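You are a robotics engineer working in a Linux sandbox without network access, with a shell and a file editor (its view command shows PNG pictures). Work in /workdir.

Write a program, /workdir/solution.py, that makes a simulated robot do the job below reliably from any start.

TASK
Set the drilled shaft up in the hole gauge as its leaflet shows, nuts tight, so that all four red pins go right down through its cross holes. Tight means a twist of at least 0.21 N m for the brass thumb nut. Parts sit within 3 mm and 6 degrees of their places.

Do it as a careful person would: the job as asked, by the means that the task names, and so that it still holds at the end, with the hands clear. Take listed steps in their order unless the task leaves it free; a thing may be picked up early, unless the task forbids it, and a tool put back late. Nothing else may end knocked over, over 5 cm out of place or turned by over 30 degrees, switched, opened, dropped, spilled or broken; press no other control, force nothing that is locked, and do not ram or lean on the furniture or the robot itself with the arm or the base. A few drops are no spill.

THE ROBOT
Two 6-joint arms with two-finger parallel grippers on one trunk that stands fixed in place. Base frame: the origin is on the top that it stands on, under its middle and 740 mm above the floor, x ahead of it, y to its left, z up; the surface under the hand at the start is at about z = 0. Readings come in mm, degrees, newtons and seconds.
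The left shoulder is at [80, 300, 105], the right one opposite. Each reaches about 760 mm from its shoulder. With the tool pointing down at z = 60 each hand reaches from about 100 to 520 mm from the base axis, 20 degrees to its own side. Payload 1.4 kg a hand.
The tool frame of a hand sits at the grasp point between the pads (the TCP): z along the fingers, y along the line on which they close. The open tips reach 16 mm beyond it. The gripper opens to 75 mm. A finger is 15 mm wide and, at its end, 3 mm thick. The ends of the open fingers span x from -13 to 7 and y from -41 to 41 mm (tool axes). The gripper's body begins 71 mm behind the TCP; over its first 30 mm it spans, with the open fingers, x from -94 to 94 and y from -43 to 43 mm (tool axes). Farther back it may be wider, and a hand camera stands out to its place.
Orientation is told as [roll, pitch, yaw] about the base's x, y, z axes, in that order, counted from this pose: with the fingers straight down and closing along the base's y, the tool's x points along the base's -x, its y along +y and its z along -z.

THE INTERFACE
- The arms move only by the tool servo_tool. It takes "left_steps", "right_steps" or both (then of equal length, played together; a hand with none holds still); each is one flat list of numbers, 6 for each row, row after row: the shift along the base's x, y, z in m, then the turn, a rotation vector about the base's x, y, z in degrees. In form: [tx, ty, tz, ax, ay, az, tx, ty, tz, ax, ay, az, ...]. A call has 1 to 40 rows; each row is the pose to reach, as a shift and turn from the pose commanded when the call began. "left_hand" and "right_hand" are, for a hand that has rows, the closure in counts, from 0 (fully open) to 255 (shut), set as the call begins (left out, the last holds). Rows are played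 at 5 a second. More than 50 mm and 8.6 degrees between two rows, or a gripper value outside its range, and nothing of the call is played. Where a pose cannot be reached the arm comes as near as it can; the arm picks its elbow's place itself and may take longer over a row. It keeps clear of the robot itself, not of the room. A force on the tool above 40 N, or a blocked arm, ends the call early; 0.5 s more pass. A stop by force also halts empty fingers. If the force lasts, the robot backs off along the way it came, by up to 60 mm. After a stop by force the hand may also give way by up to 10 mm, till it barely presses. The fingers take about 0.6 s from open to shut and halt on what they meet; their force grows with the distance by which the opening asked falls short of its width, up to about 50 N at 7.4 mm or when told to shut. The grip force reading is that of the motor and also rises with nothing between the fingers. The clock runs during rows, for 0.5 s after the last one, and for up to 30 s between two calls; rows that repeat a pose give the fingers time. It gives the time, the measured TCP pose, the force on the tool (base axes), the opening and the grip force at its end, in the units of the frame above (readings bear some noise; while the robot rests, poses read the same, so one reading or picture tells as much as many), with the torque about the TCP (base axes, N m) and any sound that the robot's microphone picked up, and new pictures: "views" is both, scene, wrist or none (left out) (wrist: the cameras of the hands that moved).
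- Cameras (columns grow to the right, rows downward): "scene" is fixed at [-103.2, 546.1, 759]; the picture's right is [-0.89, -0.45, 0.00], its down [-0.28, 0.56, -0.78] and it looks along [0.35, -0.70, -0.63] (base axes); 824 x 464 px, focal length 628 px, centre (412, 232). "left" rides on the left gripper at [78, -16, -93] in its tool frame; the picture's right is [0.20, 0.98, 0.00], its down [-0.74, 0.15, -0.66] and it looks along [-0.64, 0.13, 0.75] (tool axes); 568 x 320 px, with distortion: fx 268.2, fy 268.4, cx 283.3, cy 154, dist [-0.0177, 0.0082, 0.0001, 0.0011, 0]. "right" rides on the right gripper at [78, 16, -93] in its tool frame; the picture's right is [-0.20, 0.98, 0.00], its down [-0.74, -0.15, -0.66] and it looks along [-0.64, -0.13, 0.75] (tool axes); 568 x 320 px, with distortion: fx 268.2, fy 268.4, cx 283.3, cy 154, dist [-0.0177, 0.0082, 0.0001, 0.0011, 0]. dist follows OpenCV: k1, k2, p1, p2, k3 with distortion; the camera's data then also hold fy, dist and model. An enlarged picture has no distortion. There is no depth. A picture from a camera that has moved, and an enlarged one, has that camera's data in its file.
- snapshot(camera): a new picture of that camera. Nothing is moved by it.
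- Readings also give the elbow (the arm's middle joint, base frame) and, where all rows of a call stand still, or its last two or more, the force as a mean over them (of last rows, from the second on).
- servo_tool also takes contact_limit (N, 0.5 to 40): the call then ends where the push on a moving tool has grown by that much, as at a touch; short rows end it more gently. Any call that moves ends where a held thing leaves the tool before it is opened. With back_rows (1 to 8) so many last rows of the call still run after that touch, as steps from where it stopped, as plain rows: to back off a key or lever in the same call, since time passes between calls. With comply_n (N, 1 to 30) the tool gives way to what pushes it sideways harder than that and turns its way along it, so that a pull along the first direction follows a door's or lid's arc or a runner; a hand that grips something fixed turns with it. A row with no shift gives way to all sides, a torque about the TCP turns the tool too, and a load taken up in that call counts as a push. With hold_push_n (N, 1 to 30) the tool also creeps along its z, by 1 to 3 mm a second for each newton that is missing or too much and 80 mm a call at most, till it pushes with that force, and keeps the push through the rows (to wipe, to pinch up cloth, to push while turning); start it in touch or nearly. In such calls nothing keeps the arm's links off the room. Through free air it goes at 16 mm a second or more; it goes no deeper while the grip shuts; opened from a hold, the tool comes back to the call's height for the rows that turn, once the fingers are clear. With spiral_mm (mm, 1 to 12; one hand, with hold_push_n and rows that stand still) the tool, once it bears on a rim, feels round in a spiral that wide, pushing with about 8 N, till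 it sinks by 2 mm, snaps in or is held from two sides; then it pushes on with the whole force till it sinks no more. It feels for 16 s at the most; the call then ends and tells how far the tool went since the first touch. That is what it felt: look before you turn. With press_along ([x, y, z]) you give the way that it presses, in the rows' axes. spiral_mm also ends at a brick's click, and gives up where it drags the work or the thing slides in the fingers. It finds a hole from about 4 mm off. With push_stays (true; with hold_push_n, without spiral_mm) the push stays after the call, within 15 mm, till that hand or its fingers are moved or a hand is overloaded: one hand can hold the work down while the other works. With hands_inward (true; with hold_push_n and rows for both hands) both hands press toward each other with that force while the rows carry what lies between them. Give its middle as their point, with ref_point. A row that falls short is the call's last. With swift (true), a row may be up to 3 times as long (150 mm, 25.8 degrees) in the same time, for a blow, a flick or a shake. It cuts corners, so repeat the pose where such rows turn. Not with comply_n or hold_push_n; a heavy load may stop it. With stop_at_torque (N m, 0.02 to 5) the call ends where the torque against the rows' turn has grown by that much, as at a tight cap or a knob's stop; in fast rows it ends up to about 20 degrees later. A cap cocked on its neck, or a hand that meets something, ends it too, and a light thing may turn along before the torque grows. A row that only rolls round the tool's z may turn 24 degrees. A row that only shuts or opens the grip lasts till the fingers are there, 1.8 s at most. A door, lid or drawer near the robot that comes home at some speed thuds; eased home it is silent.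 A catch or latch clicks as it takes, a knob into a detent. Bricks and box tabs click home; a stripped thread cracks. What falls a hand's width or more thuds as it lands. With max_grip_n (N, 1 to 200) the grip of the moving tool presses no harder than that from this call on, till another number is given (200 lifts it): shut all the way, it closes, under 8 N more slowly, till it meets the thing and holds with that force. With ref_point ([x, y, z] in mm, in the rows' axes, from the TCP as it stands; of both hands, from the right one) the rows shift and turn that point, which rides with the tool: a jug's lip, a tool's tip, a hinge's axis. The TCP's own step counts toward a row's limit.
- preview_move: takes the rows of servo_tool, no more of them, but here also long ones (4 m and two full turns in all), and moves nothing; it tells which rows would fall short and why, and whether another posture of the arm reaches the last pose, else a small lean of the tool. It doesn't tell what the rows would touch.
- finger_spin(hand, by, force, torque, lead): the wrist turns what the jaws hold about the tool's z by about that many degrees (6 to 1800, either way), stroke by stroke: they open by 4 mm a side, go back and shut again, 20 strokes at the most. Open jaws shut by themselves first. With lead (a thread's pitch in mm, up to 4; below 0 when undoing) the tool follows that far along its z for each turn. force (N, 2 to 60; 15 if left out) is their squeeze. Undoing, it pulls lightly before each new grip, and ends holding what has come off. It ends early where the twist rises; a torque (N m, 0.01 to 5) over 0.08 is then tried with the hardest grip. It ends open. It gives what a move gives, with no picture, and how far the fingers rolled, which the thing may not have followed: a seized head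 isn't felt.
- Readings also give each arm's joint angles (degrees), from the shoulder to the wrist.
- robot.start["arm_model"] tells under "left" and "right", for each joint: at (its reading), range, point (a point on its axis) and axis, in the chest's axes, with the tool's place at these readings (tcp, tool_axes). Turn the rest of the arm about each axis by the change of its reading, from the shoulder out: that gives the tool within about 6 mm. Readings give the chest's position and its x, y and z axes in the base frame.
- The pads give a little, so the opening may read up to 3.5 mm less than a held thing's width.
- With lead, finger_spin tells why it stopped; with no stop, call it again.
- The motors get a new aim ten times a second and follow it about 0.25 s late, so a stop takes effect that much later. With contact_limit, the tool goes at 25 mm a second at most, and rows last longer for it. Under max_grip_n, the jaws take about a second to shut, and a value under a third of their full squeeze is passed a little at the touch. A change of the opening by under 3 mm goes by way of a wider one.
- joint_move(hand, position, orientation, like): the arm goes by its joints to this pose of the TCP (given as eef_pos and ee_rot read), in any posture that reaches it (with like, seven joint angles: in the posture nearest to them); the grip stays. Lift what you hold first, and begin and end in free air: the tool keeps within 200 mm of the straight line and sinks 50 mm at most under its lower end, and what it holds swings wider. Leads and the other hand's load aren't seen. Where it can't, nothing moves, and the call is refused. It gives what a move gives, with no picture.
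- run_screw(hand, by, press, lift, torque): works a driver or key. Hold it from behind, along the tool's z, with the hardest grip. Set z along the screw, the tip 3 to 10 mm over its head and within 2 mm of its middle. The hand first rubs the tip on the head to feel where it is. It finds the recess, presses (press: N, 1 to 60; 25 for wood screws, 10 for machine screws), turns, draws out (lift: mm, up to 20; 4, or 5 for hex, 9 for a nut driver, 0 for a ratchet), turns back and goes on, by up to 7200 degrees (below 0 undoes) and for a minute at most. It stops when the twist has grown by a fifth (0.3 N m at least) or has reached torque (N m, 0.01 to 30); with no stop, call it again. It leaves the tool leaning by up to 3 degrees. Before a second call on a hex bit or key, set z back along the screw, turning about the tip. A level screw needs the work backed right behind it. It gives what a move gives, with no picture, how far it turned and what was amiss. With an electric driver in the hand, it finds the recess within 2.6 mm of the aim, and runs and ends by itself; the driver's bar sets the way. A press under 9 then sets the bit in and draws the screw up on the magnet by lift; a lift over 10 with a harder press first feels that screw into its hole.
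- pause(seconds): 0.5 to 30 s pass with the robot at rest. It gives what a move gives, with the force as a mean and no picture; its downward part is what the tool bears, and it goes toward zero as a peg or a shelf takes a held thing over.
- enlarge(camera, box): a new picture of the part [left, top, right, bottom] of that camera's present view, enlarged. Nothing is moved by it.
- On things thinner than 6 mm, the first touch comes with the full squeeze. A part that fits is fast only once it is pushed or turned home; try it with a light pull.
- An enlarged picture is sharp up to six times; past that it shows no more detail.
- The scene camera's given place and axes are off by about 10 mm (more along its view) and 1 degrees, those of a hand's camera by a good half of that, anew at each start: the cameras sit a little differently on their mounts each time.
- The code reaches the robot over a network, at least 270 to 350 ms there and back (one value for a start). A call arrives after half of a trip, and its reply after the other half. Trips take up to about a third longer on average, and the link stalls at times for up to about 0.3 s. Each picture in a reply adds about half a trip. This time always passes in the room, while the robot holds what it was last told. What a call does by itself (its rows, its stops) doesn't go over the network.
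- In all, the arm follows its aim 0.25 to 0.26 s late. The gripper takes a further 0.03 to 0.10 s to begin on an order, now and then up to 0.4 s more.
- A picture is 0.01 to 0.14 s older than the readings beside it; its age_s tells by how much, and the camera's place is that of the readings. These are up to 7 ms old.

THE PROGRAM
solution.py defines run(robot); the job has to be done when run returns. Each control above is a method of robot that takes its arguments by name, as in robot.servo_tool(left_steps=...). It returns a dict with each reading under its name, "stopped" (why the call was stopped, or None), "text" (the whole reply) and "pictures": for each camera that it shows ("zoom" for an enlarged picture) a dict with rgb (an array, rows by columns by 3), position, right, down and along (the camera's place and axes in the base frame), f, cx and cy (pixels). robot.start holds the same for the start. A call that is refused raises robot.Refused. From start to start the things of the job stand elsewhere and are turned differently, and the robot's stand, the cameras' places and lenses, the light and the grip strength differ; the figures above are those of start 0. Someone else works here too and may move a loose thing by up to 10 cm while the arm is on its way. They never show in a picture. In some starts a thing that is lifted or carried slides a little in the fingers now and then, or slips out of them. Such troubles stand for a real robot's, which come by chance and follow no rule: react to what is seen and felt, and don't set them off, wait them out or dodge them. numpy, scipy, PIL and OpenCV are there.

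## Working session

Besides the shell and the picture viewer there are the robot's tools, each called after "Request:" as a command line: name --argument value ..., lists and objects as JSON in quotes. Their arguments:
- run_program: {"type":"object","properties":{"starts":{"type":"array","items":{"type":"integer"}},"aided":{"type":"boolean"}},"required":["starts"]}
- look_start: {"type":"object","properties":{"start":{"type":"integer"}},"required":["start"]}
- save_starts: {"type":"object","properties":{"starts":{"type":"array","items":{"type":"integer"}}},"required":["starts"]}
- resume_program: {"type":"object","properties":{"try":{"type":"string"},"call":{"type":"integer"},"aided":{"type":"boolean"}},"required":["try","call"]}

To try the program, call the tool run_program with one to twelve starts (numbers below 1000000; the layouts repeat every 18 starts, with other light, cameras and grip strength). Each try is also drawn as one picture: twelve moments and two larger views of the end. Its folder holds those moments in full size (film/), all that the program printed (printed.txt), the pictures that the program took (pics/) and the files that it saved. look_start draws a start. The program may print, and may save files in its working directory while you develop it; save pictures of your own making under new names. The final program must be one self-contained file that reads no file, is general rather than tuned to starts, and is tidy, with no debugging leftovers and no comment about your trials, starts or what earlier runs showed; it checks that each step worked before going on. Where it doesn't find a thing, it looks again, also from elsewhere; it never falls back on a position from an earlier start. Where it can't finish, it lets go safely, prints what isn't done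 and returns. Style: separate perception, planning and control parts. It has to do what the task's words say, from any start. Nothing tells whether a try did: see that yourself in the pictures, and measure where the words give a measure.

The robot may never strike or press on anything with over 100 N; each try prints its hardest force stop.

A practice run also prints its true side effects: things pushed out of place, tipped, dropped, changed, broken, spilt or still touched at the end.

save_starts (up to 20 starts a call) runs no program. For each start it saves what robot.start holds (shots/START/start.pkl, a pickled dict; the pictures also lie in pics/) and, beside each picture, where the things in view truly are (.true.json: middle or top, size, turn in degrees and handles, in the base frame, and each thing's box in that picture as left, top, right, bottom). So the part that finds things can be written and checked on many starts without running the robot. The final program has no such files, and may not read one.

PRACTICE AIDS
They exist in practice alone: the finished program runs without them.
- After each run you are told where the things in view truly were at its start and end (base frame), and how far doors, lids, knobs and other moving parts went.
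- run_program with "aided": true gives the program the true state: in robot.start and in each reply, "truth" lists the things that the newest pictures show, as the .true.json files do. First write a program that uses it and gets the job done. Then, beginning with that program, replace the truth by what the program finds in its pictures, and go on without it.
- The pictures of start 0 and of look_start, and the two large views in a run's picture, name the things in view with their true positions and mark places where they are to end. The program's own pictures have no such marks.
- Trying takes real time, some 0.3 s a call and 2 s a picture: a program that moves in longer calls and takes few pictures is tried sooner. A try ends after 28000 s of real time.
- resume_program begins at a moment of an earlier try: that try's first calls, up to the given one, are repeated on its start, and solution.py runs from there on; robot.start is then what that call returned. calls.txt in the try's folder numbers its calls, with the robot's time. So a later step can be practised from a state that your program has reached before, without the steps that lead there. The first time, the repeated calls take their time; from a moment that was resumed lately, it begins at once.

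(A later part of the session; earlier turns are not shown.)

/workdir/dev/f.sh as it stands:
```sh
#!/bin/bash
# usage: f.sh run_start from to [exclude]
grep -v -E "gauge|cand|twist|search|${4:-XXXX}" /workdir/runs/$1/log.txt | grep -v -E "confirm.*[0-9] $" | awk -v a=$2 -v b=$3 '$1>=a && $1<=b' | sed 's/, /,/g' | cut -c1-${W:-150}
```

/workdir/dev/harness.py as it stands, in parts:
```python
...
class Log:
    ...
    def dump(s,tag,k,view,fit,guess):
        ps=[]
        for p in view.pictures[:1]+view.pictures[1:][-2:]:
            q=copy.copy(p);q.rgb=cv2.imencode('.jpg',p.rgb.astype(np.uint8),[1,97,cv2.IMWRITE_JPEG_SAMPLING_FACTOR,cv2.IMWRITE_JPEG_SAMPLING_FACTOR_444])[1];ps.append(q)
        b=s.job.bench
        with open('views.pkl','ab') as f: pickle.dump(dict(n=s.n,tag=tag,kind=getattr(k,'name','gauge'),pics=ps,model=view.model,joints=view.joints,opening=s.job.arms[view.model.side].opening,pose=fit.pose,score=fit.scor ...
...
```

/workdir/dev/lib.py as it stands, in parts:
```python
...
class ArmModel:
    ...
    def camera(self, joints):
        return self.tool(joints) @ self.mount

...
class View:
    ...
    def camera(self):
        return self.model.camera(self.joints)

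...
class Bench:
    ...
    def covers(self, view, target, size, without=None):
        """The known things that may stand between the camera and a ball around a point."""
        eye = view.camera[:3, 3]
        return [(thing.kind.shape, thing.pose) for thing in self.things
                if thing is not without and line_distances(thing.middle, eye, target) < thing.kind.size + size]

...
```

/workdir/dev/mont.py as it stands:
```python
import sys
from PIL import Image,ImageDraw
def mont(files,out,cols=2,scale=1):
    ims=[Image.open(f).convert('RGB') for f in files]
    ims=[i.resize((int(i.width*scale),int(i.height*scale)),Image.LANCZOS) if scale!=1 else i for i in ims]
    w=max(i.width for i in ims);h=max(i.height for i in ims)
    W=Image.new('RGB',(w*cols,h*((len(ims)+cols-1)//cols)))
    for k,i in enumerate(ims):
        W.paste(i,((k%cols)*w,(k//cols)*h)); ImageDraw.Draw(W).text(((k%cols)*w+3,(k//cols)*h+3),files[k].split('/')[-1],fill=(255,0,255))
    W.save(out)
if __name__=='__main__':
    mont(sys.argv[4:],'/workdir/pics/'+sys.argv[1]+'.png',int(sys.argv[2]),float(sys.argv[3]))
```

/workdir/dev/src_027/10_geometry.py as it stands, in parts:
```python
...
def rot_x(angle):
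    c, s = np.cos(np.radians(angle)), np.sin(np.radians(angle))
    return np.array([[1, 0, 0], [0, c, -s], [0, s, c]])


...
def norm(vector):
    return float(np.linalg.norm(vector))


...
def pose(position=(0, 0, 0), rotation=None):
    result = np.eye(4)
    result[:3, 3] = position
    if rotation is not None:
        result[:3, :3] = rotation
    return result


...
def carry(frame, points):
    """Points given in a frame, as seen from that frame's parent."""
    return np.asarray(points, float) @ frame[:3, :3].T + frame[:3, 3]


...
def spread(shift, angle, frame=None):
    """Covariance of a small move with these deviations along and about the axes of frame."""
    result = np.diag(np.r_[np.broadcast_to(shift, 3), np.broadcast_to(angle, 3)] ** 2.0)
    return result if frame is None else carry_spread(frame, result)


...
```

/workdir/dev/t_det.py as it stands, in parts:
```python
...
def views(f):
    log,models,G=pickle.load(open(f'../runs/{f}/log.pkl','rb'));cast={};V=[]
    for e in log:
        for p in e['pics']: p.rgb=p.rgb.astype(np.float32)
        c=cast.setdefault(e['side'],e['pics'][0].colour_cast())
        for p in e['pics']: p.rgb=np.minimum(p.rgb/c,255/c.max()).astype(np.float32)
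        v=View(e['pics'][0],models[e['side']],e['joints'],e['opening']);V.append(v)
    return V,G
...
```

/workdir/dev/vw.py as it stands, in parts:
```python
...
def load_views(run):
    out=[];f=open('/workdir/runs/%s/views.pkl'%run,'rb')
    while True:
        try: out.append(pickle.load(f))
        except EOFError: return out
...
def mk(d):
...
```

View /workdir/runs/032_start78/film.png

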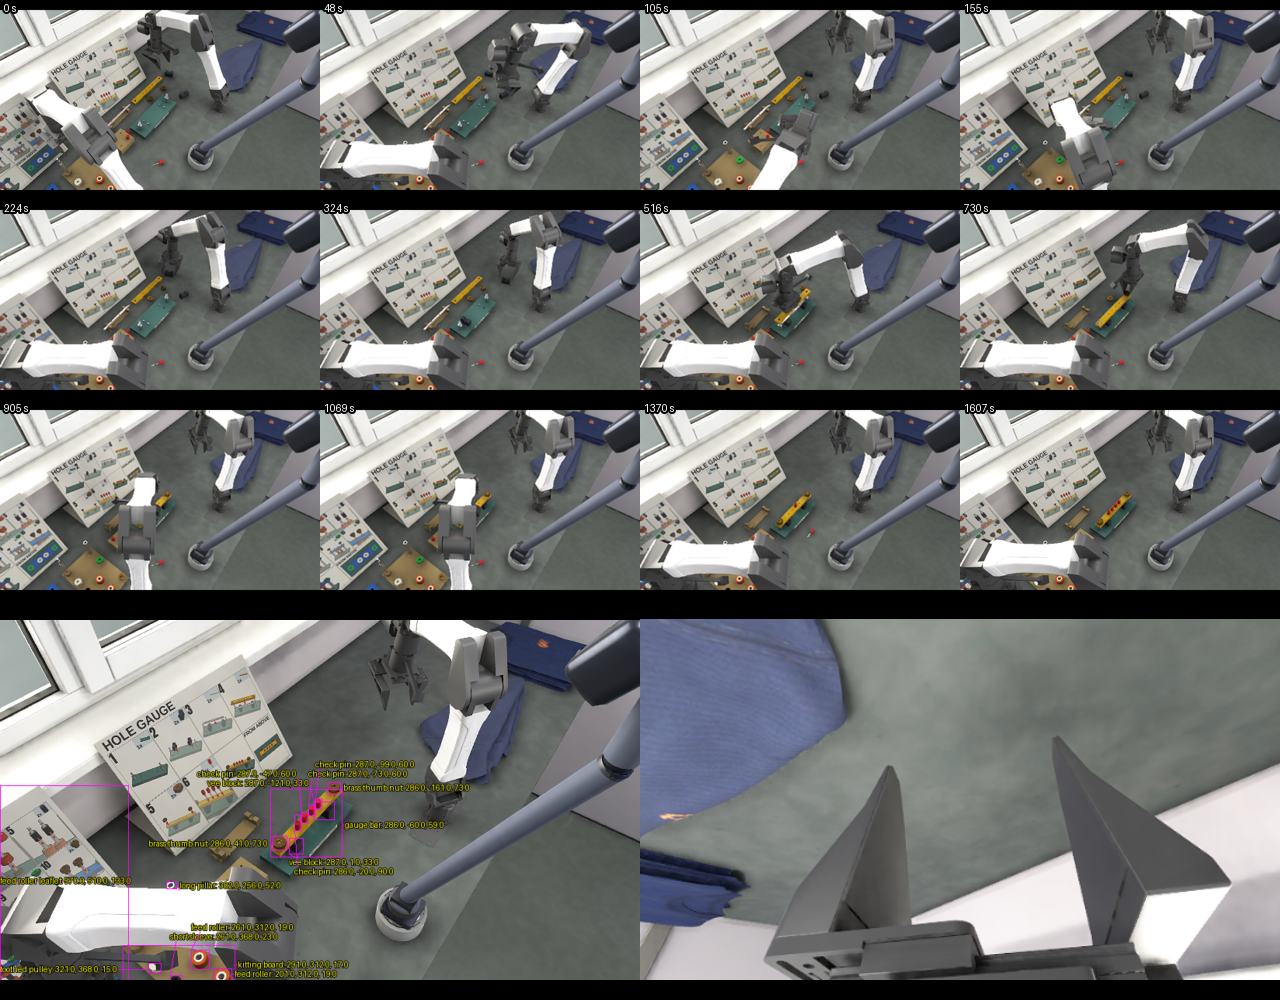

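```bash
cd /workdir/dev; W=170 ./f.sh 032_start78 1120 1435; python3 mont.py a 2 0.6 ../runs/032_start78/ov/29[79].jpg ../runs/032_start78/ov/30[13].jpg
```

```text
1124     check thumb nut s0.93 v1.00  [0.4,-0.2] #208
1124 MOVE call 403 real 826 pin 1 right c246 from [298.  86.   7.] tilt -21>-15 open 21>34 w14 relay [150. -48.   7.]
1159     confirm pin s0.67 v1.00 [297.1,86.9,6.6] 177.4 #209
1167     at grip pin s0.68 v1.00  [-1.8,-1.8,3.1] #210
1171     at grip pin s0.68 v1.00  [-1.0,-1.2,1.9] #211
1173 gripped 12.2 14
1176     load pin s0.54 v0.66  [-0.3,0.1,0.4,0.0,-0.5,0.4] #212
1183     load pin s0.53 v0.65  [-0.4,-0.1,0.5,0.1,-0.1,0.2] #213
1198 MOVE call 421 real 876 pin 1 left c134 from [105. 121.   8.] tilt -15>-15 open 34>34 w14 relay [125.  72.   7.]
1231     confirm pin s0.94 v1.00 [106.4,120.6,6.9] 158.9 #214
1239     at grip pin s0.91 v1.00  [0.1,1.1,-0.3] #215
1242 gripped 12.8 14
1245     load pin s0.87 v0.71  [-0.0,-0.0,0.2,0.0,-0.3,0.0] #216
1249     load pin s0.89 v0.70  [-0.2,-0.0,0.2,-0.0,0.0,-0.2] #217
1264 MOVE call 437 real 913 pin 1 right c73 from [126.  73.   6.] tilt -35>55 open 34>34 w14 short 0
1290     confirm pin s0.95 v1.00 [122.1,73.6,5.9] 197.5 #218
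1298     at grip pin s0.90 v1.00  [1.8,-0.1,0.4] #219
1301 gripped 12.3 14
1304     load pin s0.93 v0.63  [-0.3,0.0,-0.1,-0.2,0.1,-0.2] #220
1312     load pin s0.92 v0.62  [0.1,0.0,-0.1,0.1,-0.1,0.2] #221
1312   sight pin 1 [[-1.1,1.4,46.9],[-0.7,1.9,46.9]] cmd [1.2,1.3,43.5] F [0.0,-0.5,2.0] w 12.3
1316     load pin s0.88 v0.63  [0.0,0.0,-0.1,-0.1,0.0,-0.1] #223
1316   sight pin 1 [[-1.0,-0.3,34.8],[-1.1,-0.1,34.8]] cmd [-1.0,-0.3,34.8] F [-0.7,-1.3,0.2] w 12.3
1320     load pin s0.86 v0.63  [0.0,0.0,-0.0,0.0,0.1,0.0] #225
1320   sight pin 1 [[-1.0,0.3,35.8],[-0.9,0.3,35.8]] cmd [-0.6,0.3,35.6] F [0.5,1.0,0.1] w 12.3
1325     load pin s0.90 v0.62  [0.0,-0.0,0.0,0.1,-0.2,0.2] #227
1325   sight pin 1 [[0.8,0.1,33.9],[0.8,0.2,33.9]] cmd [0.6,0.2,34.1] F [0.7,-1.2,-0.9] w 12.3
1329     load pin s0.88 v0.58  [-0.0,0.0,-0.0,0.0,0.3,0.0] #229
1329   sight pin 1 [[0.1,0.2,25.1],[0.2,0.1,25.1]] cmd [0.7,0.5,24.3] F [-0.2,-0.7,-0.5] w 12.3
1333     load pin s0.89 v0.51  [-0.1,-0.0,0.1,-0.0,0.1,-0.0] #231
1333   sight pin 1 [[-0.1,0.1,16.1],[-0.1,0.0,16.1]] cmd [-0.7,-0.7,14.7] F [-0.6,-0.8,0.0] w 12.3
1337     load pin s0.89 v0.51  [0.0,0.0,0.0,0.0,0.0,0.0] #233
1337   sight pin 1 [[-0.3,0.1,6.5],[-0.2,0.1,6.5]] cmd [0.4,0.8,5.9] F [-0.1,-0.9,-0.2] w 12.3
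1341     load pin s0.88 v0.51  [-0.0,-0.0,0.0,0.0,-0.0,0.0] #235
1341   sight pin 1 [[-0.4,0.7,-0.0],[-0.2,0.5,-0.0]] cmd [-0.2,-0.7,-3.4] F [-1.1,0.2,0.7] w 12.3
1349     check pin s0.91 v0.83  [0.5,-0.2] #238
1349 MOVE call 466 real 973 pin 4 left c77 from [150. -48.   6.] tilt -28>62 open 34>34 w14 short 4
1377     confirm pin s0.74 v1.00 [149.2,-48.3,6.3] 182.3 #239
1385     at grip pin s0.79 v1.00  [0.4,0.1,-0.5] #240
1388 gripped 12.4 14
1391     load pin s0.72 v0.50  [-0.4,-0.1,0.0,-0.0,-0.1,-0.1] #241
1399     load pin s0.70 v0.50  [0.2,-0.0,-0.2,-0.1,-0.0,-0.2] #242
1399   sight pin 4 [[-0.7,1.1,45.9],[-1.2,1.4,45.9]] cmd [-1.3,1.1,42.3] F [-0.1,0.3,0.9] w 12.4
1403     load pin s0.72 v0.49  [-0.0,0.0,0.0,-0.0,-0.0,-0.0] #244
1403   sight pin 4 [[0.0,-1.1,32.9],[0.1,-1.0,32.9]] cmd [0.4,-1.2,33.4] F [-0.8,-1.0,-0.3] w 12.4
1408     load pin s0.72 v0.50  [-0.0,-0.0,0.0,0.0,0.0,0.1] #246
1408   sight pin 4 [[0.6,0.2,35.1],[0.6,0.3,35.1]] cmd [0.4,0.4,35.1] F [0.1,0.6,-0.8] w 12.4
1412     load pin s0.76 v0.50  [-0.0,0.0,0.0,-0.0,-0.1,-0.1] #248
1412   sight pin 4 [[0.5,-0.0,27.4],[0.3,0.0,27.4]] cmd [-0.4,0.7,25.5] F [1.5,3.8,0.0] w 12.4
1416     load pin s0.78 v0.45  [0.0,-0.0,-0.1,0.0,0.1,0.1] #250
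1416   sight pin 4 [[-0.2,-0.1,17.1],[-0.2,-0.1,17.1]] cmd [0.2,-0.8,17.3] F [0.1,2.0,-0.2] w 12.4
1421     load pin s0.78 v0.43  [0.1,-0.0,-0.1,0.1,0.0,0.1] #252
1421   sight pin 4 [[-0.0,-0.5,7.3],[0.2,-0.5,7.3]] cmd [-0.2,-0.1,7.0] F [0.6,1.3,-0.1] w 12.4
1425     load pin s0.78 v0.43  [-0.0,0.0,-0.0,-0.0,-0.1,-0.1] #254
1425   sight pin 4 [[0.7,-0.6,0.9],[0.6,-0.5,0.9]] cmd [0.3,-0.2,0.3] F [1.2,1.1,0.7] w 12.4
1433     check pin s0.85 v0.81  [0.7,-1.3] #257
1433 MOVE call 493 real 1021 pin 2 left c69 from [316. 164.  35.] tilt 1>0 open 34>21 w14 short 0
```

View /workdir/pics/a.png

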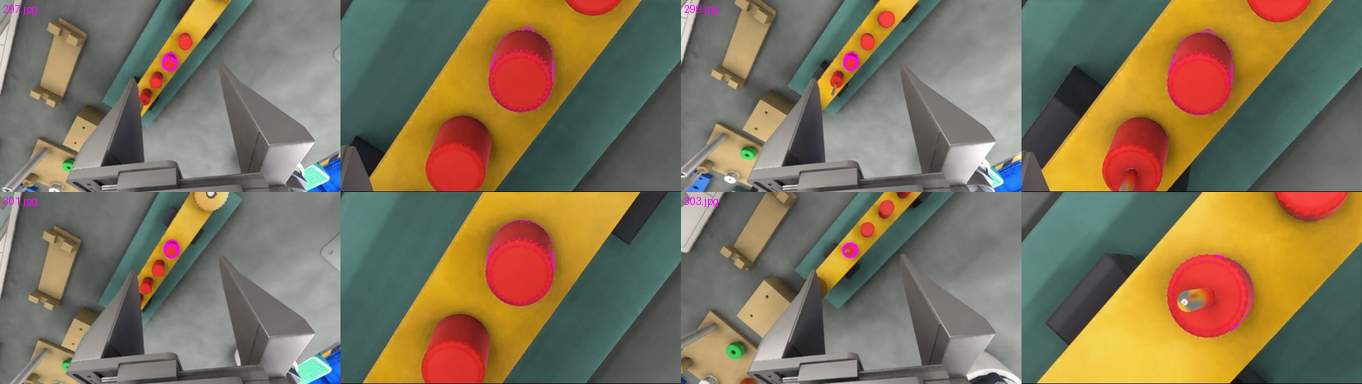

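```bash
cd /workdir/dev; grep -n "pin" ../runs/032_start78/log.txt | grep -E "cand|confirm" | head -40 | cut -c1-140; python3 mont.py a 2 0.6 ../runs/032_start78/ov/{209,210,212,239,241,244}.jpg; cat vw.py
```

```text
8: 130     cand pin s0.22 v0.87 [293.8, 56.9, 34.7] 0.87 #4
9: 130     cand pin s0.77 v0.89 [298.3, 85.7, 7.3] 0.78 #5
12: 152     confirm pin s0.60 v1.00 [298.8, 83.5, 6.6] 315.4 
13: 152     cand pin holder s0.41 v0.79 [280.1, 141.2, 1.9] 0.81 #8
16: 152     cand pin s0.31 v1.00 [102.4, 114.0, 34.9] 0.9 #11
17: 152     cand pin s0.70 v1.00 [271.9, 119.0, 34.7] 0.86 #12
18: 152     cand pin s0.90 v1.00 [104.9, 120.7, 8.5] 0.85 #13
19: 152     cand pin s0.27 v1.00 [280.8, 95.4, 34.9] 0.83 #14
20: 152     cand pin s0.26 v1.00 [308.2, 115.1, 6.8] 0.76 #15
21: 152     cand pin s0.19 v1.00 [290.5, 124.4, 7.2] 0.69 #16
23: 163     confirm pin s0.54 v1.00 [300.3, 84.6, 7.3] 268.0 #18
24: 163     confirm pin s0.84 v1.00 [106.1, 120.5, 6.4] 326.0 
25: 163     cand pin holder s1.00 v1.00 [295.3, 141.2, 1.8] 0.86 #19
27: 163     cand pin s0.92 v0.85 [272.5, 119.7, 34.7] 0.93 #21
28: 163     cand pin s0.87 v0.75 [317.1, 163.8, 34.6] 0.93 #22
29: 163     cand pin s0.36 v1.00 [309.1, 87.1, 35.0] 0.91 #23
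30: 163     cand pin s0.21 v1.00 [132.6, 107.0, 34.7] 0.9 #24
32: 171     confirm pin s0.48 v1.00 [298.7, 84.0, 6.7] 283.4 #26
33: 171     confirm pin holder s0.93 v0.90 [294.3, 141.5, 2.3] 265.9 
34: 171     confirm pin s0.88 v0.69 [271.5, 119.3, 34.4] 263.9 
35: 171     confirm pin s0.89 v0.81 [315.8, 163.6, 34.7] 253.0 
39: 181     confirm pin s0.55 v0.64 [298.8, 85.8, 7.5] 214.1 #29
40: 181     confirm pin holder s1.00 v0.55 [294.6, 141.6, 1.7] 182.6 
41: 181     confirm pin s0.86 v0.67 [271.7, 119.0, 34.6] 185.0 
341:1159     confirm pin s0.67 v1.00 [297.1, 86.9, 6.6] 177.4 #209
347:1198     confirm pin s0.65 v1.00 [150.3, -47.6, 6.2] 172.2 
349:1231     confirm pin s0.94 v1.00 [106.4, 120.6, 6.9] 158.9 #214
354:1264     confirm pin s0.88 v1.00 [125.8, 72.8, 6.3] 154.2 
356:1290     confirm pin s0.95 v1.00 [122.1, 73.6, 5.9] 197.5 #218
387:1377     confirm pin s0.74 v1.00 [149.2, -48.3, 6.3] 182.3 #239
415:1448     confirm pin s0.87 v0.68 [317.1, 163.6, 34.9] 179.4 #258
443:1530     confirm pin s0.87 v0.68 [270.5, 120.7, 34.3] 198.6 #277
from harness import *
def load_views(run):
    out=[];f=open('/workdir/runs/%s/views.pkl'%run,'rb')
    while True:
        try: out.append(pickle.load(f))
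        except EOFError: return out
KN={k.name:k for k in LOOSE_KINDS}
def mk(d):
    ps=[]
    for p in d['pics']:
        q=copy.copy(p);q.rgb=cv2.imdecode(p.rgb,1).astype(np.float32);ps.append(q)
    v=View(ps[0],d['model'],d['joints'],d['opening'],None);v.pictures=ps;v.zoom=lambda *a:None
    b=Bench(d['frame'])
    for s in SEATS:
        if s.name in d['seated']: b.mark(s,True)
    b.loose=[Thing(KN[n],p) for n,p in d['loose']]
    return v,b
```

View /workdir/pics/a.png

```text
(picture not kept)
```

```bash
cd /workdir/dev; cat src/20_shape.py
```

```text
# ======================================================================================
# Perception: shapes, pictures and the fitting of shapes to edges
# ======================================================================================

def hues(colours):
    """Red less green and green less blue, in hundredths of the brightness."""
    r, g, b = np.moveaxis(colours, -1, 0)
    return 100 * (r - g) / (r + g + b + 30), 100 * (g - b) / (r + g + b + 30)


def teal(colours):
    return ramp(-hues(colours)[0], 2.5, 8)


def red(colours):
    warm, yellowish = hues(colours)
    return ramp(warm - np.abs(yellowish), 5, 13)


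def yellow(colours):
    return ramp(hues(colours)[1], 1.5, 6)


def wood(colours):
    return ramp(hues(colours)[1], 1.2, 3.5)


def unwooden(colours):
    return 1 - wood(colours)


def slate(colours):
    warm, yellowish = hues(colours)
    return ramp(-yellowish, 0.8, 2.2) * ramp(warm, -6, -3)


def brass(colours):
    bright = ramp(colours.mean(-1) / np.median(colours.mean(-1)), 1.15, 1.4)
    return np.maximum(yellow(colours), bright * (1 - teal(colours)))


def gleam(colours):
    """Narrow streaks of a picture that are brighter than what lies beside them."""
    return ramp(cv2.morphologyEx(colours.mean(-1), cv2.MORPH_TOPHAT, np.ones((15, 15))), 8, 30)


def lit(colours):
    return ramp(colours.mean(-1), 40, 120)


OUTLINE_TINTS = [None, teal, red, yellow, lit]


class Shape:
    """The edges that a rigid thing shows, and the convex solids with which it hides others."""

    def __init__(self, tint=None, pitch=2.0, roughness=0.4):
        self.tint, self.pitch, self.roughness = OUTLINE_TINTS.index(tint), pitch, roughness
        self.creases = np.empty((0, 14))    # point, tangent, two face normals, weight, tint
        self.cones, self.solids, self.corners = [], [], np.empty((0, 3))

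    def add(self, points, tangents, normal_a, normal_b, weight, tinted):
        columns = [np.broadcast_to(c, points.shape) for c in (points, tangents, normal_a, normal_b)]
        flags = np.broadcast_to([weight, tinted * self.tint], (len(points), 2))
        self.creases = np.vstack([self.creases, np.hstack(columns + [flags])])

    def _shares(self, length, least=2):
        count = max(least, int(length / self.pitch + 0.37))
        return (np.arange(count)[:, None] + 0.5) / count

    def edge(self, a, b, normal_a, normal_b, weight=1.0):
        a, b = np.asarray(a, float), np.asarray(b, float)
        trim = min(0.8 / norm(b - a), 0.2)
        shares = trim + (1 - 2 * trim) * self._shares(norm(b - a))
        self.add(a + shares * (b - a), unit(b - a), unit(normal_a), unit(normal_b), weight, True)

    def ring(self, frame, radius, height, normal_a, normal_b, weight=1.0, tinted=False):
        """A circle about frame's z; its faces' normals are given as (radial, axial)."""
        angles = 2 * np.pi * self._shares(2 * np.pi * radius, 12)
        radial = np.cos(angles) * frame[:3, 0] + np.sin(angles) * frame[:3, 1]
        axis = frame[:3, 2]
        normals = [unit(n[0] * radial + n[1] * axis) for n in (normal_a, normal_b)]
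        self.add(frame[:3, 3] + radius * radial + height * axis, np.cross(axis, radial), *normals, weight, tinted)

    def solid(self, corners):
        corners = np.asarray(corners, float)
        planes = ConvexHull(corners).equations
        self.solids.append(planes[np.unique(planes.round(4), axis=0, return_index=True)[1]])
        self.corners = np.vstack([self.corners, corners])

    def prism(self, frame, outline, low, high, weight=1.0):
        """Edges of an anticlockwise outline drawn out along frame's z."""
        outline = np.asarray(outline, float)
        axis = frame[:3, 2]
        bottom, top = (carry(frame, np.c_[outline, np.full(len(outline), h)]) for h in (low, high))
        normals = unit(np.cross(np.roll(bottom, -1, axis=0) - bottom, axis))
        for i in range(len(outline)):
            self.edge(bottom[i - 1], bottom[i], normals[i - 1], -axis, weight)
            self.edge(top[i - 1], top[i], normals[i - 1], axis, weight)
            self.edge(bottom[i], top[i], normals[i - 1], normals[i], weight)

    def block(self, low, high, foot=1.0):
        """A box; foot weighs its lower edges, which shadows blur where it stands on something."""
        first = len(self.creases)
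        self.prism(pose(), [(low[0], low[1]), (high[0], low[1]), (high[0], high[1]), (low[0], high[1])],
                   low[2], high[2])
        added = self.creases[first:]
        added[added[:, 2] < low[2] + 0.01, 12] *= foot
        self.solid(list(itertools.product(*zip(low, high))))

    def lathe(self, frame, profile, weight=1.0, tinted=False):
        """A body of revolution; the profile runs upward as (radius, height) from axis to axis."""
        profile = np.asarray(profile, float)
        steps = np.diff(profile, axis=0)
        normals = unit(np.c_[steps[:, 1], -steps[:, 0]])
        for i, (radius, height) in enumerate(profile[1:-1]):
            hollow = steps[i, 0] * steps[i + 1, 1] < steps[i, 1] * steps[i + 1, 0]
            self.ring(frame, radius, height, normals[i], normals[i + 1], weight * (0.3 if hollow else 1),
                      tinted and not hollow)
        angles = np.radians(np.arange(0, 360, 30.0))
        for (r0, z0), (r1, z1) in zip(profile[:-1], profile[1:]):
            if z1 - z0 > 1.6:
                self.cones.append((frame, r0, z0, r1, z1, weight, tinted * self.tint))
                self.solid(carry(frame, [(r * np.cos(a), r * np.sin(a), z)
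                                         for r, z in ((max(r0, 0.1), z0), (max(r1, 0.1), z1)) for a in angles]))

    def join(self, other, frame):
        creases = other.creases.copy()
        creases[:, :12] = (creases[:, :12].reshape(-1, 3) @ frame[:3, :3].T).reshape(-1, 12)
        creases[:, :3] += frame[:3, 3]
        self.creases = np.vstack([self.creases, creases])
        self.cones += [(frame @ cone[0],) + cone[1:] for cone in other.cones]
        self.solids += [planes @ inverse(frame) for planes in other.solids]
        self.corners = np.vstack([self.corners, carry(frame, other.corners)])

    def edges_from(self, eye):
        """Rows of point, tangent, outward direction, weight and the tint that ends there."""
        c = self.creases
        view = unit(eye - c[:, :3])
        facing = np.c_[np.sum(view * c[:, 6:9], 1), np.sum(view * c[:, 9:12], 1)]
        outline = facing.min(1) < 0.02
        rows = [np.c_[c[:, :6], c[:, 6:9] + c[:, 9:12], c[:, 12] * np.where(outline, 1, 0.5),
                      c[:, 13] * outline][facing.max(1) > 0.02]]
        for frame, r0, z0, r1, z1, weight, tint in self.cones:
            ex, ey, ez = carry(inverse(frame), eye)
            cosine = (r0 + (r1 - r0) / (z1 - z0) * (ez - z0)) / max(np.hypot(ex, ey), 1e-6)
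            if abs(cosine) >= 1:
                continue
            shares = 0.05 + 0.9 * self._shares(z1 - z0)
            for angle in np.arctan2(ey, ex) + np.array([-1, 1]) * np.arccos(cosine):
                radial = np.cos(angle) * frame[:3, 0] + np.sin(angle) * frame[:3, 1]
                a, b = (frame[:3, 3] + r * radial + z * frame[:3, 2] for r, z in ((r0, z0), (r1, z1)))
                rest = np.r_[unit(b - a), radial, weight, tint]
                rows.append(np.c_[a + shares * (b - a), np.tile(rest, (len(shares), 1))])
        return np.vstack(rows)

    def hides(self, eye, points, margin):
        """Which points (in the shape's own frame) lie behind it, grown by margin, as seen from eye."""
        hidden = np.zeros(len(points), bool)
        rays = points - eye
        for planes in self.solids:
            rate = rays @ planes[:, :3].T
            rate[np.abs(rate) < 1e-9] = 1e-9
            share = (margin - planes[:, 3] - planes[:, :3] @ eye) / rate
            enter = np.where(rate < 0, share, 0).max(1)
            hidden |= enter < np.where(rate > 0, share, 1).min(1)
        return hidden


class Picture:
    """A picture with its lens; points are given in the camera's axes (right, down, along)."""

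    def __init__(self, data, cast=np.ones(3)):
        self.rgb = np.minimum(np.asarray(data["rgb"])[..., :3] / cast, 255 / max(cast)).astype(np.float32)
        self.size = np.array(self.rgb.shape[1::-1])
        self.focal = np.array([data["f"], data.get("fy", data["f"])], float)
        self.centre = np.array([data["cx"], data["cy"]], float) - 0.5
        self.dist = np.asarray(data.get("dist", np.zeros(5)), float)

    def colour_cast(self):
        """The camera's colour gains, taking most of the picture for grey."""
        pixels = cv2.blur(self.rgb, (5, 5)).reshape(-1, 3)
        pixels = pixels[(pixels.min(1) > 25) & (pixels.max(1) < 245)]
        return np.median(pixels / pixels.mean(1, keepdims=True), axis=0)

    def _distort(self, flat):
        k1, k2, p1, p2, k3 = self.dist
        x, y = flat[..., 0], flat[..., 1]
        r2 = np.minimum(x * x + y * y, 3.0)
        scale = 1 + r2 * (k1 + r2 * (k2 + r2 * k3))
        return np.stack([x * scale + 2 * p1 * x * y + p2 * (r2 + 2 * x * x),
                         y * scale + p1 * (r2 + 2 * y * y) + 2 * p2 * x * y], -1)

    def project(self, points):
        points = np.asarray(points, float)
        flat = np.clip(points[..., :2] / np.maximum(points[..., 2:], 1e-3), -9, 9)
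        return self._distort(flat) * self.focal + self.centre

    def rays(self, pixels):
        flat = bent = (np.asarray(pixels, float) - self.centre) / self.focal
        for _ in range(3):
            flat = flat + bent - self._distort(flat)
        return np.concatenate([flat, np.ones_like(flat[..., :1])], -1)

    def contains(self, pixels, border=0):
        return np.all((pixels >= border) & (pixels <= self.size - 1 - border), axis=-1)

    def sample(self, pixels):
        pixels = np.asarray(pixels, np.float32)
        return cv2.remap(self.rgb, pixels[..., 0], pixels[..., 1], cv2.INTER_LINEAR, borderMode=cv2.BORDER_REPLICATE)


def mean_picture(pictures):
    mean = copy.copy(pictures[0])
    mean.rgb = np.mean([picture.rgb for picture in pictures], axis=0)
    return mean


class Fit:
    """A shape's pose, the share and the weight of its edges that a picture bears out, and the share in sight."""

    def __init__(self, place, score=0.0, support=0.0, seen=0.0):
        self.pose, self.score, self.support, self.seen = place, score, support, seen

    @property
    def merit(self):
        return self.support * self.score


class EdgeMatches:
    """For the visible edge points of a shape, the strongest picture edges across each of them."""

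    CANDIDATES = 3

    def __init__(self, shape, place, pictures, covers, reach):
        eye = inverse(place)[:3, 3]
        edges = shape.edges_from(eye)
        points = carry(place, edges[:, :3])
        free = ~shape.hides(eye, edges[:, :3], -0.3) & (points[:, 2] > 15)
        total = max(edges[free, 9].sum(), 1e-6)
        for cover, cover_place, margin in covers:
            back = inverse(cover_place)
            free[free] = ~cover.hides(back[:3, 3], carry(back, points[free]), margin)
        parts = []
        for picture in sorted(pictures, key=lambda p: -p.focal[0]):
            inside = free & picture.contains(picture.project(points), 3)
            if inside.any():
                parts.append(self._search(place, picture, edges[inside], reach))
                free &= ~inside
        self.count = sum(len(part[0]) for part in parts)
        if self.count:
            (self.points, self.planes, self.offsets, self.strengths, self.weights, self.scales,
             self.spans) = (np.concatenate(column) for column in zip(*parts))
            self.seen = self.weights.sum() / total

    def _search(self, place, picture, edges, reach):
        points = carry(place, edges[:, :3])
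        pixels = picture.project(points)
        along = unit(picture.project(carry(place, edges[:, :3] + 0.1 * edges[:, 3:6])) - pixels)
        across = along[:, ::-1] * (-1, 1)
        outward = picture.project(carry(place, edges[:, :3] + 0.1 * edges[:, 6:9])) - pixels
        across *= np.where(np.sum(across * outward, 1) < 0, -1, 1)[:, None]
        scales = picture.focal[0] / points[:, 2]
        span = float(np.clip(reach * np.median(scales), 2.0, 120.0))
        step = max(0.5, span / 30)
        offsets = step * np.arange(-int(span / step) - 5, int(span / step) + 6)
        lines = pixels[:, None] + offsets[:, None] * across[:, None]
        colours = sum(picture.sample(lines + side * along[:, None]) for side in (-1.2, 0, 1.2)) / 3
        change = np.zeros(colours.shape[:2], np.float32)
        change[:, 2:-2] = np.linalg.norm(colours[:, 4:] + colours[:, 3:-1] - colours[:, 1:-3] - colours[:, :-4], axis=2)
        strength = change / (change + 30 + 0.15 * colours.mean(2))
        strength *= change > 9
        for index in np.unique(edges[edges[:, 10] > 0, 10]):
            rows = edges[:, 10] == index
            tint = OUTLINE_TINTS[int(index)](colours[rows])
            drop = (tint[:, :-10] + tint[:, 2:-8] - tint[:, 8:-2] - tint[:, 10:]) / 2
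            strength[rows, 5:-5] *= np.clip(0.15 + 1.5 * drop, 0.03, 1)
        middle = change[:, 5:-5]
        before, after = change[:, 4:-6], change[:, 6:-4]
        peaks = np.where((middle >= before) & (middle > after) & picture.contains(lines[:, 5:-5], 1),
                         strength[:, 5:-5], 0)
        best = np.argsort(-peaks, axis=1)[:, :self.CANDIDATES]
        fraction = 0.5 * (before - after) / np.minimum(before - 2 * middle + after, -1e-6)
        found = offsets[5:-5][best] + step * np.clip(np.take_along_axis(fraction, best, 1), -1, 1)
        # Each search line is turned into a plane through the eye, so that residuals need no lens.
        planes = unit(np.cross(points, edges[:, 3:6] @ place[:3, :3].T))
        per_pixel = np.sum(planes * (picture.rays(pixels + across) - picture.rays(pixels)), 1)
        planes /= np.where(np.abs(per_pixel) < 1e-9, 1e-9, per_pixel)[:, None]
        return (edges[:, :3], planes, found, np.take_along_axis(peaks, best, 1), edges[:, 9], scales,
                np.full(len(edges), span))

    def linearise(self, place):
        """Offsets of the shape's edges along the search lines, and their change with a small move."""
        points = carry(place, self.points)
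        now = np.sum(self.planes * points, 1) / points[:, 2]
        slope = ((self.planes - now[:, None] * Z) / points[:, 2:]) @ place[:3, :3]
        return now, np.c_[slope, np.radians(np.cross(self.points, slope))]

    def weigh(self, now, width):
        """Residuals to the likeliest candidates, and the belief in each of them."""
        misses = self.offsets - now[:, None]
        likely = self.strengths / (1 + (misses / width[:, None]) ** 2) ** 2
        best = likely.argmax(1)[:, None]
        return np.take_along_axis(misses, best, 1)[:, 0], likely.max(1)


def fit_shape(shape, guess, covariance, pictures, covers=(), reaches=(4, 2, 1, 0.5), begin=None):
    """Moves a shape from its guessed pose before the camera onto the edges in the pictures.

    covers lists (shape, pose, margin) of what may hide it; reaches are the search distances by round.
    """
    place = guess if begin is None else begin
    prior = np.linalg.inv(covariance)
    for reach in reaches:
        matches = EdgeMatches(shape, place, pictures, covers, reach)
        if matches.count < 6:
            return Fit(guess)
        for share in (0.8, 0.55, 0.35, 0.25):
            now, slopes = matches.linearise(place)
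            width = np.maximum(share * matches.spans, 0.7)
            misses, belief = matches.weigh(now, width)
            weights = matches.weights * belief / (width ** 2 + (0.15 * matches.scales) ** 2)
            information = slopes.T @ (slopes * weights[:, None]) + prior
            pull = slopes.T @ (weights * misses) - prior @ as_move(inverse(guess) @ place)
            place = place @ small_move(np.linalg.solve(information, pull))
    belief = matches.weigh(matches.linearise(place)[0], np.maximum(1.2, shape.roughness * matches.scales))[1]
    support = float(matches.weights @ np.minimum(belief / 0.4, 1))
    return Fit(place, support / matches.weights.sum(), support, matches.seen)
```

```bash
cd /workdir/dev; cat > t_flip.py <<'E'
from vw import *
import glob,sys
FL=pose(20*Z,rot_x(180))
rows=[]
for r in sorted(glob.glob('/workdir/runs/0[23]*/views.pkl')):
    run=r.split('/')[-2]
    if run<'025': continue
    try: V=load_views(run)
    except Exception as e: print(run,e);continue
    for d in V:
        if d['kind']!='pin' or d['tag'] not in('confirm','at grip','load','check'): continue
        if d['tag']=='load' and rows and rows[-1][0]==run and rows[-1][2]=='load' and d['n']-rows[-1][1]<25: continue
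        v,b=mk(d);P=d['pose'];c=carry(P,10*Z)
        b.loose=[t for t in b.loose if not(t.kind is PIN and norm(t.heart-c)<12)]
        cov=spread(1,3,pose(-10*Z));cv=b.covers(v,c,45)
        f=[v.fit(PIN.shape,p,spread(1,3,pose(10*Z)),cv,(2,1,0.6)) for p in (P,P@FL)]
        rows.append((run,d['n'],d['tag'],P[2,2],norm(c-v.camera[:3,3]),f[0].score,f[1].score,f[0].support,f[1].support,f[0].seen,f[1].seen))
pickle.dump(rows,open('flip.pkl','wb'))
print(len(rows))
for tag in('confirm','at grip','load','check'):
  for up in (0,1):
    R=[r for r in rows if r[2]==tag and (r[3]>.9)==up and r[4]<250]
    if not R: continue
    ds=np.array([r[6]-r[5] for r in R]);du=np.array([r[8]-r[7] for r in R])
    print(tag,up,len(R),'dscore',np.percentile(ds,[0,10,50,90,99,100]).round(2),'dsupport',np.percentile(du,[0,10,50,90,99,100]).round(1))
    for r in sorted(R,key=lambda r:r[5]-r[6])[:5]: print('   ',r[:3],np.round(r[3:],2))
E
time python3 t_flip.py; grep -n "def spread" -A8 src/10_geometry.py
```

```text
516
confirm 0 79 dscore [-0.28 -0.26 -0.23 -0.16  0.21  0.26] dsupport [-32.5 -29.1 -21.5 -16.3  26.   30.7]
    ('032_start78', 209, 'confirm') [ -0.   187.5    0.67   0.93  79.24 103.92   1.     1.  ]
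    ('032_start78', 239, 'confirm') [  0.01 169.99   0.74   0.93  83.43 114.13   1.     1.  ]
    ('032_start78', 29, 'confirm') [  0.01 211.46   0.54   0.68  39.54  46.68   0.61   0.59]
    ('027_start53', 219, 'confirm') [  0.   162.03   0.     0.     0.     0.     1.     1.  ]
    ('032_start80', 254, 'confirm') [ -0.   187.44   0.94   0.86  93.75  72.85   0.84   0.74]
confirm 1 33 dscore [-0.31 -0.29 -0.25 -0.2  -0.12 -0.1 ] dsupport [-22.7  -2.4  -0.9   4.3  17.5  20.6]
    ('027_start43', 269, 'confirm') [  1.   179.23   0.92   0.82  68.19  88.84   0.65   0.9 ]
    ('032_start76', 252, 'confirm') [  1.   168.24   0.94   0.78  81.66  92.49   0.78   1.  ]
    ('032_start80', 294, 'confirm') [  1.   177.65   0.91   0.72  82.97  87.48   0.83   1.  ]
    ('030_start52', 487, 'confirm') [  1.   164.43   0.91   0.7   96.24  85.84   1.     1.  ]
    ('027_start50', 305, 'confirm') [  1.   169.42   0.92   0.71  79.4   84.55   0.77   1.  ]
at grip 0 106 dscore [-0.33 -0.31 -0.24 -0.17  0.27  0.27] dsupport [-33.9 -28.5 -23.3  -6.7  24.6  30.3]
    ('032_start78', 210, 'at grip') [ -0.   146.74   0.68   0.96  83.3  107.9    1.     1.  ]
    ('032_start78', 211, 'at grip') [ -0.   145.3    0.69   0.96  83.36 107.76   1.     1.  ]
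    ('032_start78', 240, 'at grip') [  0.   128.88   0.79   0.94  84.71 114.97   1.     1.  ]
    ('032_start74', 371, 'at grip') [  0.01 126.66   0.06   0.07   4.7    6.55   0.69   0.85]
    ('031_start59', 6, 'at grip') [  0.   179.77   0.12   0.1   14.38  11.     1.     1.  ]
at grip 1 40 dscore [-0.31 -0.3  -0.25 -0.22 -0.18 -0.18] dsupport [-24.7  -3.8   0.4   3.5   6.6   7.6]
    ('030_start57', 379, 'at grip') [  1.   147.13   0.97   0.79  91.11  94.57   0.83   1.  ]
    ('030_start57', 378, 'at grip') [  1.   147.39   0.97   0.78  89.98  92.53   0.82   1.  ]
    ('032_start76', 253, 'at grip') [  1.   129.94   0.99   0.78  84.36  91.94   0.77   1.  ]
    ('027_start50', 306, 'at grip') [  1.   134.75   0.98   0.76  84.38  89.48   0.76   1.  ]
    ('030_start60', 641, 'at grip') [  1.   132.55   0.99   0.77  90.17  94.05   0.81   1.  ]
load 0 67 dscore [-0.56 -0.47 -0.4  -0.22  0.23  0.37] dsupport [-31.9 -29.3 -11.1  -2.2  23.4  28.4]
    ('032_start78', 212, 'load') [ -0.01 145.72   0.54   0.9   43.4   64.21   0.66   0.63]
    ('032_start78', 241, 'load') [  0.01 129.13   0.73   0.88  38.76  67.15   0.5    0.62]
    ('032_start77', 247, 'load') [ -0.   136.75   0.88   0.79  73.08  45.77   0.68   0.54]
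    ('030_start56', 256, 'load') [  0.   121.17   0.92   0.82  71.46  41.22   0.64   0.45]
    ('027_start50', 257, 'load') [ -0.02 132.18   0.92   0.79  76.41  46.12   0.68   0.52]
load 1 33 dscore [-0.47 -0.43 -0.36 -0.29 -0.24 -0.23] dsupport [-23.4 -20.6 -14.   -5.1  -3.1  -2.6]
    ('030_start60', 642, 'load') [  1.   132.81   0.96   0.73  53.34  47.53   0.49   0.53]
    ('027_start47', 391, 'load') [  1.   132.68   0.94   0.67  53.84  42.16   0.52   0.53]
    ('027_start48', 311, 'load') [  1.   126.63   0.94   0.67  48.7   41.45   0.46   0.51]
    ('027_start55', 274, 'load') [  1.   136.32   0.97   0.68  53.86  44.3    0.49   0.53]
    ('027_start48', 328, 'load') [  1.   126.75   0.94   0.64  49.43  40.16   0.47   0.52]
check 1 144 dscore [-0.28 -0.26 -0.23 -0.17 -0.01  0.01] dsupport [-5.2 -2.   0.5  7.2 22.6 30.2]
    ('032_start78', 257, 'check') [  1.   170.59   0.86   0.87  78.5  106.91   0.81   1.  ]
    ('032_start78', 303, 'check') [  1.   175.96   0.95   0.95  83.23 113.38   1.     1.  ]
    ('032_start80', 274, 'check') [  1.   177.19   0.64   0.62  58.19  64.81   0.78   0.92]
    ('030_start52', 444, 'check') [  1.   166.73   0.77   0.69  76.25  77.14   0.84   1.  ]
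    ('027_start43', 287, 'check') [  1.   175.78   0.79   0.7   69.2   83.74   0.76   1.  ]
101:def spread(shift, angle, frame=None):
102-    """Covariance of a small move with these deviations along and about the axes of frame."""
103-    result = np.diag(np.r_[np.broadcast_to(shift, 3), np.broadcast_to(angle, 3)] ** 2.0)
104-    return result if frame is None else carry_spread(frame, result)
105-
106-
107-def carry_spread(frame, covariance):
108-    """A covariance of small moves of frame, told in the axes of that frame's parent."""
109-    rotation, (x, y, z) = frame[:3, :3], np.radians(frame[:3, 3])
real	0m16.522s
user	0m15.981s
sys	0m0.464s
```

```bash
cd /workdir/dev; grep -E "MOVE|TROUBLE|DROP|short r|STOP" ../runs/032_start74/log.txt | cut -c1-170 | tail -22; grep -hE "MOVE.* w0 " ../runs/032_*/log.txt | cut -c1-170; grep -B6 -A3 TROUBLE ../runs/032_start77/log.txt | cut -c1-150
```

```text
 721 MOVE call 215 real 537 shaft right c10 from [281. -52.  45.] tilt 2>0 open 30>30 w10 short 0
 778 MOVE call 238 real 564 bar right c25 from [ 440. -246.   -0.] tilt 0>0 open 35>48 w28 short 0
 835 MOVE call 263 real 605 thumb nut 1 right c5 from [ 368. -180.    0.] tilt 1>0 open 50>50 w30 short 0
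1136 STOP right stopped in row 14 (right hand): the torque grew by the amount asked; the commanded pose is now the measured one 28.0 [282.8, -154.4, 86.8]
1149 MOVE call 386 real 844 thumb nut 2 right c11 from [ 342. -273.    0.] tilt -15>-15 open 50>50 w30 short 0
1479 STOP left stopped in row 13 (left hand): the torque grew by the amount asked; the commanded pose is now the measured one 28.4 [282.0, 46.5, 85.5]
1494 MOVE call 522 real 1131 pin 1 right c290 from [308.  96.   7.] tilt 15>0 open 21>34 w14 relay [ 335. -259.    7.]
1545 TROUBLE the fingers did not close on the pin
1549 MOVE call 535 real 1186 pin 1 left c259 from [343. 214.   7.] tilt -21>-15 open 21>34 w14 relay [150.  26.   7.]
1592 TROUBLE the pin is not seen between the fingers
1601 MOVE call 550 real 1244 pin 1 left c182 from [432. 218.   9.] tilt -31>-30 open 34>34 w14 relay [150.  26.   7.]
1679 MOVE call 567 real 1290 pin 1 left c181 from [251. 197.   7.] tilt 15>0 open 21>34 w14 relay [125. -94.   7.]
1738 MOVE call 582 real 1326 pin 2 left c104 from [205. 117.   7.] tilt -20>70 open 34>34 w14 short 8
1830 MOVE call 618 real 1388 pin 1 left c89 from [305.  97.   5.] tilt -20>-20 open 0>0 w0 relay [375.  97.   5.]
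1874 MOVE call 628 real 1416 pin 1 right c292 from [359. 109.   8.] tilt -18>-10 open 21>34 w14 relay [ 360. -259.    7.]
1912 TROUBLE the fingers do not get round the pin
1917 MOVE call 640 real 1444 pin 4 right c77 from [154.  24.   8.] tilt -36>55 open 34>21 w14 short 0
2010 MOVE call 678 real 1512 pin 3 left c72 from [126. -96.   7.] tilt -34>55 open 34>34 w14 short 0
2102 MOVE call 711 real 1571 pin 1 None
2102 TROUBLE no hand can bring in the pin
2116 MOVE call 717 real 1585 pin 1 left c316 from [359. 111.   9.] tilt 15>0 open 21>34 w14 relay [155.  32.   7.]
2178 MOVE call 736 real 1613 pin 1 left c76 from [155.  33.   7.] tilt -34>55 open 34>21 w14 short 0
1830 MOVE call 618 real 1388 pin 1 left c89 from [305.  97.   5.] tilt -20>-20 open 0>0 w0 relay [375.  97.   5.]
1268 MOVE call 463 real 925 pin 1 right c78 from [ 380. -204.    7.] tilt 20>20 open 0>0 w0 relay [ 361. -272.    7.]
1307 MOVE call 472 real 955 pin 1 right c94 from [ 356. -236.    7.] tilt 20>20 open 0>0 w0 relay [ 381. -260.    7.]
 470   sight bar [[0.8, 0.0, 0.3], [0.8, -0.2, 1.1]] cmd [-0.1, -0.1, -3.5] F [-0.4, -0.1, 0.2] w 27.7
 478     gauge  s0.97 v0.22  [0.7, -0.9, 0.6, -0.2, -0.3, -0.1] #126
 478     check bar s0.91 v0.71  [0.5, 0.9] #127
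 478 MOVE call 188 real 324 thumb nut 1 right c3 from [ 332. -117.   -0.] tilt 1>0 open 50>50 w30 short 0
 487     confirm thumb nut s0.94 v1.00 [332.2, -118.9, 0.9] 170.5 #128
 496     at grip thumb nut s0.00 v1.00  [0.9, -1.2, 3.0] #129
 496 TROUBLE the thumb nut is not seen between the fingers
 505     cand thumb nut s0.96 v1.00 [339.7, -58.8, -0.2] 0.91 #130
 505     cand thumb nut s0.56 v1.00 [340.7, -56.4, 16.1] 0.89 #131
 505     cand thumb nut s0.69 v1.00 [346.8, -55.9, 5.8] 0.86 #132
```

```bash
cd /workdir/dev; W=150 ./f.sh 032_start74 1494 1600 "load"; echo; W=150 ./f.sh 032_start74 1830 1917 "load"; echo;  W=150 ./f.sh 032_start74 2102 2180 "load|sight"; echo; W=150 ./f.sh 032_start80 1268 1420 "load|sight"
```

```text
1494     check thumb nut s0.99 v1.00  [0.5,-0.7] #365
1494 MOVE call 522 real 1131 pin 1 right c290 from [308.  96.   7.] tilt 15>0 open 21>34 w14 relay [ 335. -259.    7.]
1528     confirm pin s0.97 v1.00 [304.3,96.4,5.5] 191.5 #366
1536     at grip pin s0.98 v1.00  [1.9,0.3,9.8] #367
1539     at grip pin s0.97 v1.00  [1.7,1.1,7.6] #368
1542     at grip pin s0.97 v0.90  [1.4,1.6,6.1] #369
1545 gripped 0.3 14
1545 TROUBLE the fingers did not close on the pin
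1549 MOVE call 535 real 1186 pin 1 left c259 from [343. 214.   7.] tilt -21>-15 open 21>34 w14 relay [150.  26.   7.]
1584     confirm pin s0.98 v0.93 [342.6,212.7,8.0] 159.3 #370
1592     at grip pin s0.04 v0.69  [-0.2,0.6,0.4] #371
1592 TROUBLE the pin is not seen between the fingers

1830     check pin s0.97 v0.78  [0.3,0.1] #419
1830 MOVE call 618 real 1388 pin 1 left c89 from [305.  97.   5.] tilt -20>-20 open 0>0 w0 relay [375.  97.   5.]
1874 MOVE call 628 real 1416 pin 1 right c292 from [359. 109.   8.] tilt -18>-10 open 21>34 w14 relay [ 360. -259.    7.]
1897     confirm pin s0.96 v0.96 [355.7,109.8,4.6] 195.9 #425
1906     at grip pin s0.97 v0.92  [-2.0,-4.8,25.5] #426
1909     at grip pin s0.98 v0.91  [-2.0,-4.9,25.7] #427
1912     at grip pin s0.98 v0.92  [-2.0,-5.1,25.8] #428
1912 TROUBLE the fingers do not get round the pin
1917 MOVE call 640 real 1444 pin 4 right c77 from [154.  24.   8.] tilt -36>55 open 34>21 w14 short 0

2102     check pin s0.95 v0.82  [0.6,-0.2] #483
2102 MOVE call 711 real 1571 pin 1 None
2102 TROUBLE no hand can bring in the pin
2116     confirm pin holder s0.48 v0.86 [304.2,146.0,2.0] 252.3 #484
2116 MOVE call 717 real 1585 pin 1 left c316 from [359. 111.   9.] tilt 15>0 open 21>34 w14 relay [155.  32.   7.]
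2136     confirm pin s0.96 v1.00 [356.9,109.7,7.8] 177.5 #492
2145     at grip pin s0.98 v0.82  [-0.5,3.2,1.1] #493
2148     at grip pin s0.99 v0.82  [-0.4,3.2,0.7] #494
2151     at grip pin s0.98 v0.81  [-0.1,3.2,-0.2] #495
2153 gripped 12.6 14
2178 MOVE call 736 real 1613 pin 1 left c76 from [155.  33.   7.] tilt -34>55 open 34>21 w14 short 0

1268     check pin s0.92 v0.81  [0.5,-0.8] #250
1268 MOVE call 463 real 925 pin 1 right c78 from [ 380. -204.    7.] tilt 20>20 open 0>0 w0 relay [ 361. -272.    7.]
1307 MOVE call 472 real 955 pin 1 right c94 from [ 356. -236.    7.] tilt 20>20 open 0>0 w0 relay [ 381. -260.    7.]
1325     confirm pin s0.94 v0.84 [354.2,-234.5,6.1] 180.0 #254
1344 MOVE call 481 real 981 pin 2 right c142 from [ 371. -255.    7.] tilt 20>-70 open 26>34 w14 short 4
1362     confirm pin s0.88 v1.00 [369.7,-256.5,6.1] 172.4 #258
1371     at grip pin s0.93 v1.00  [0.1,-1.5,0.7] #259
1373 gripped 12.6 14
1413     check pin s0.64 v0.75  [0.5,0.3] #274
1413 MOVE call 505 real 1032 pin 1 right c42 from [ 313. -190.   35.] tilt 1>0 open 34>34 w14 short 0
```

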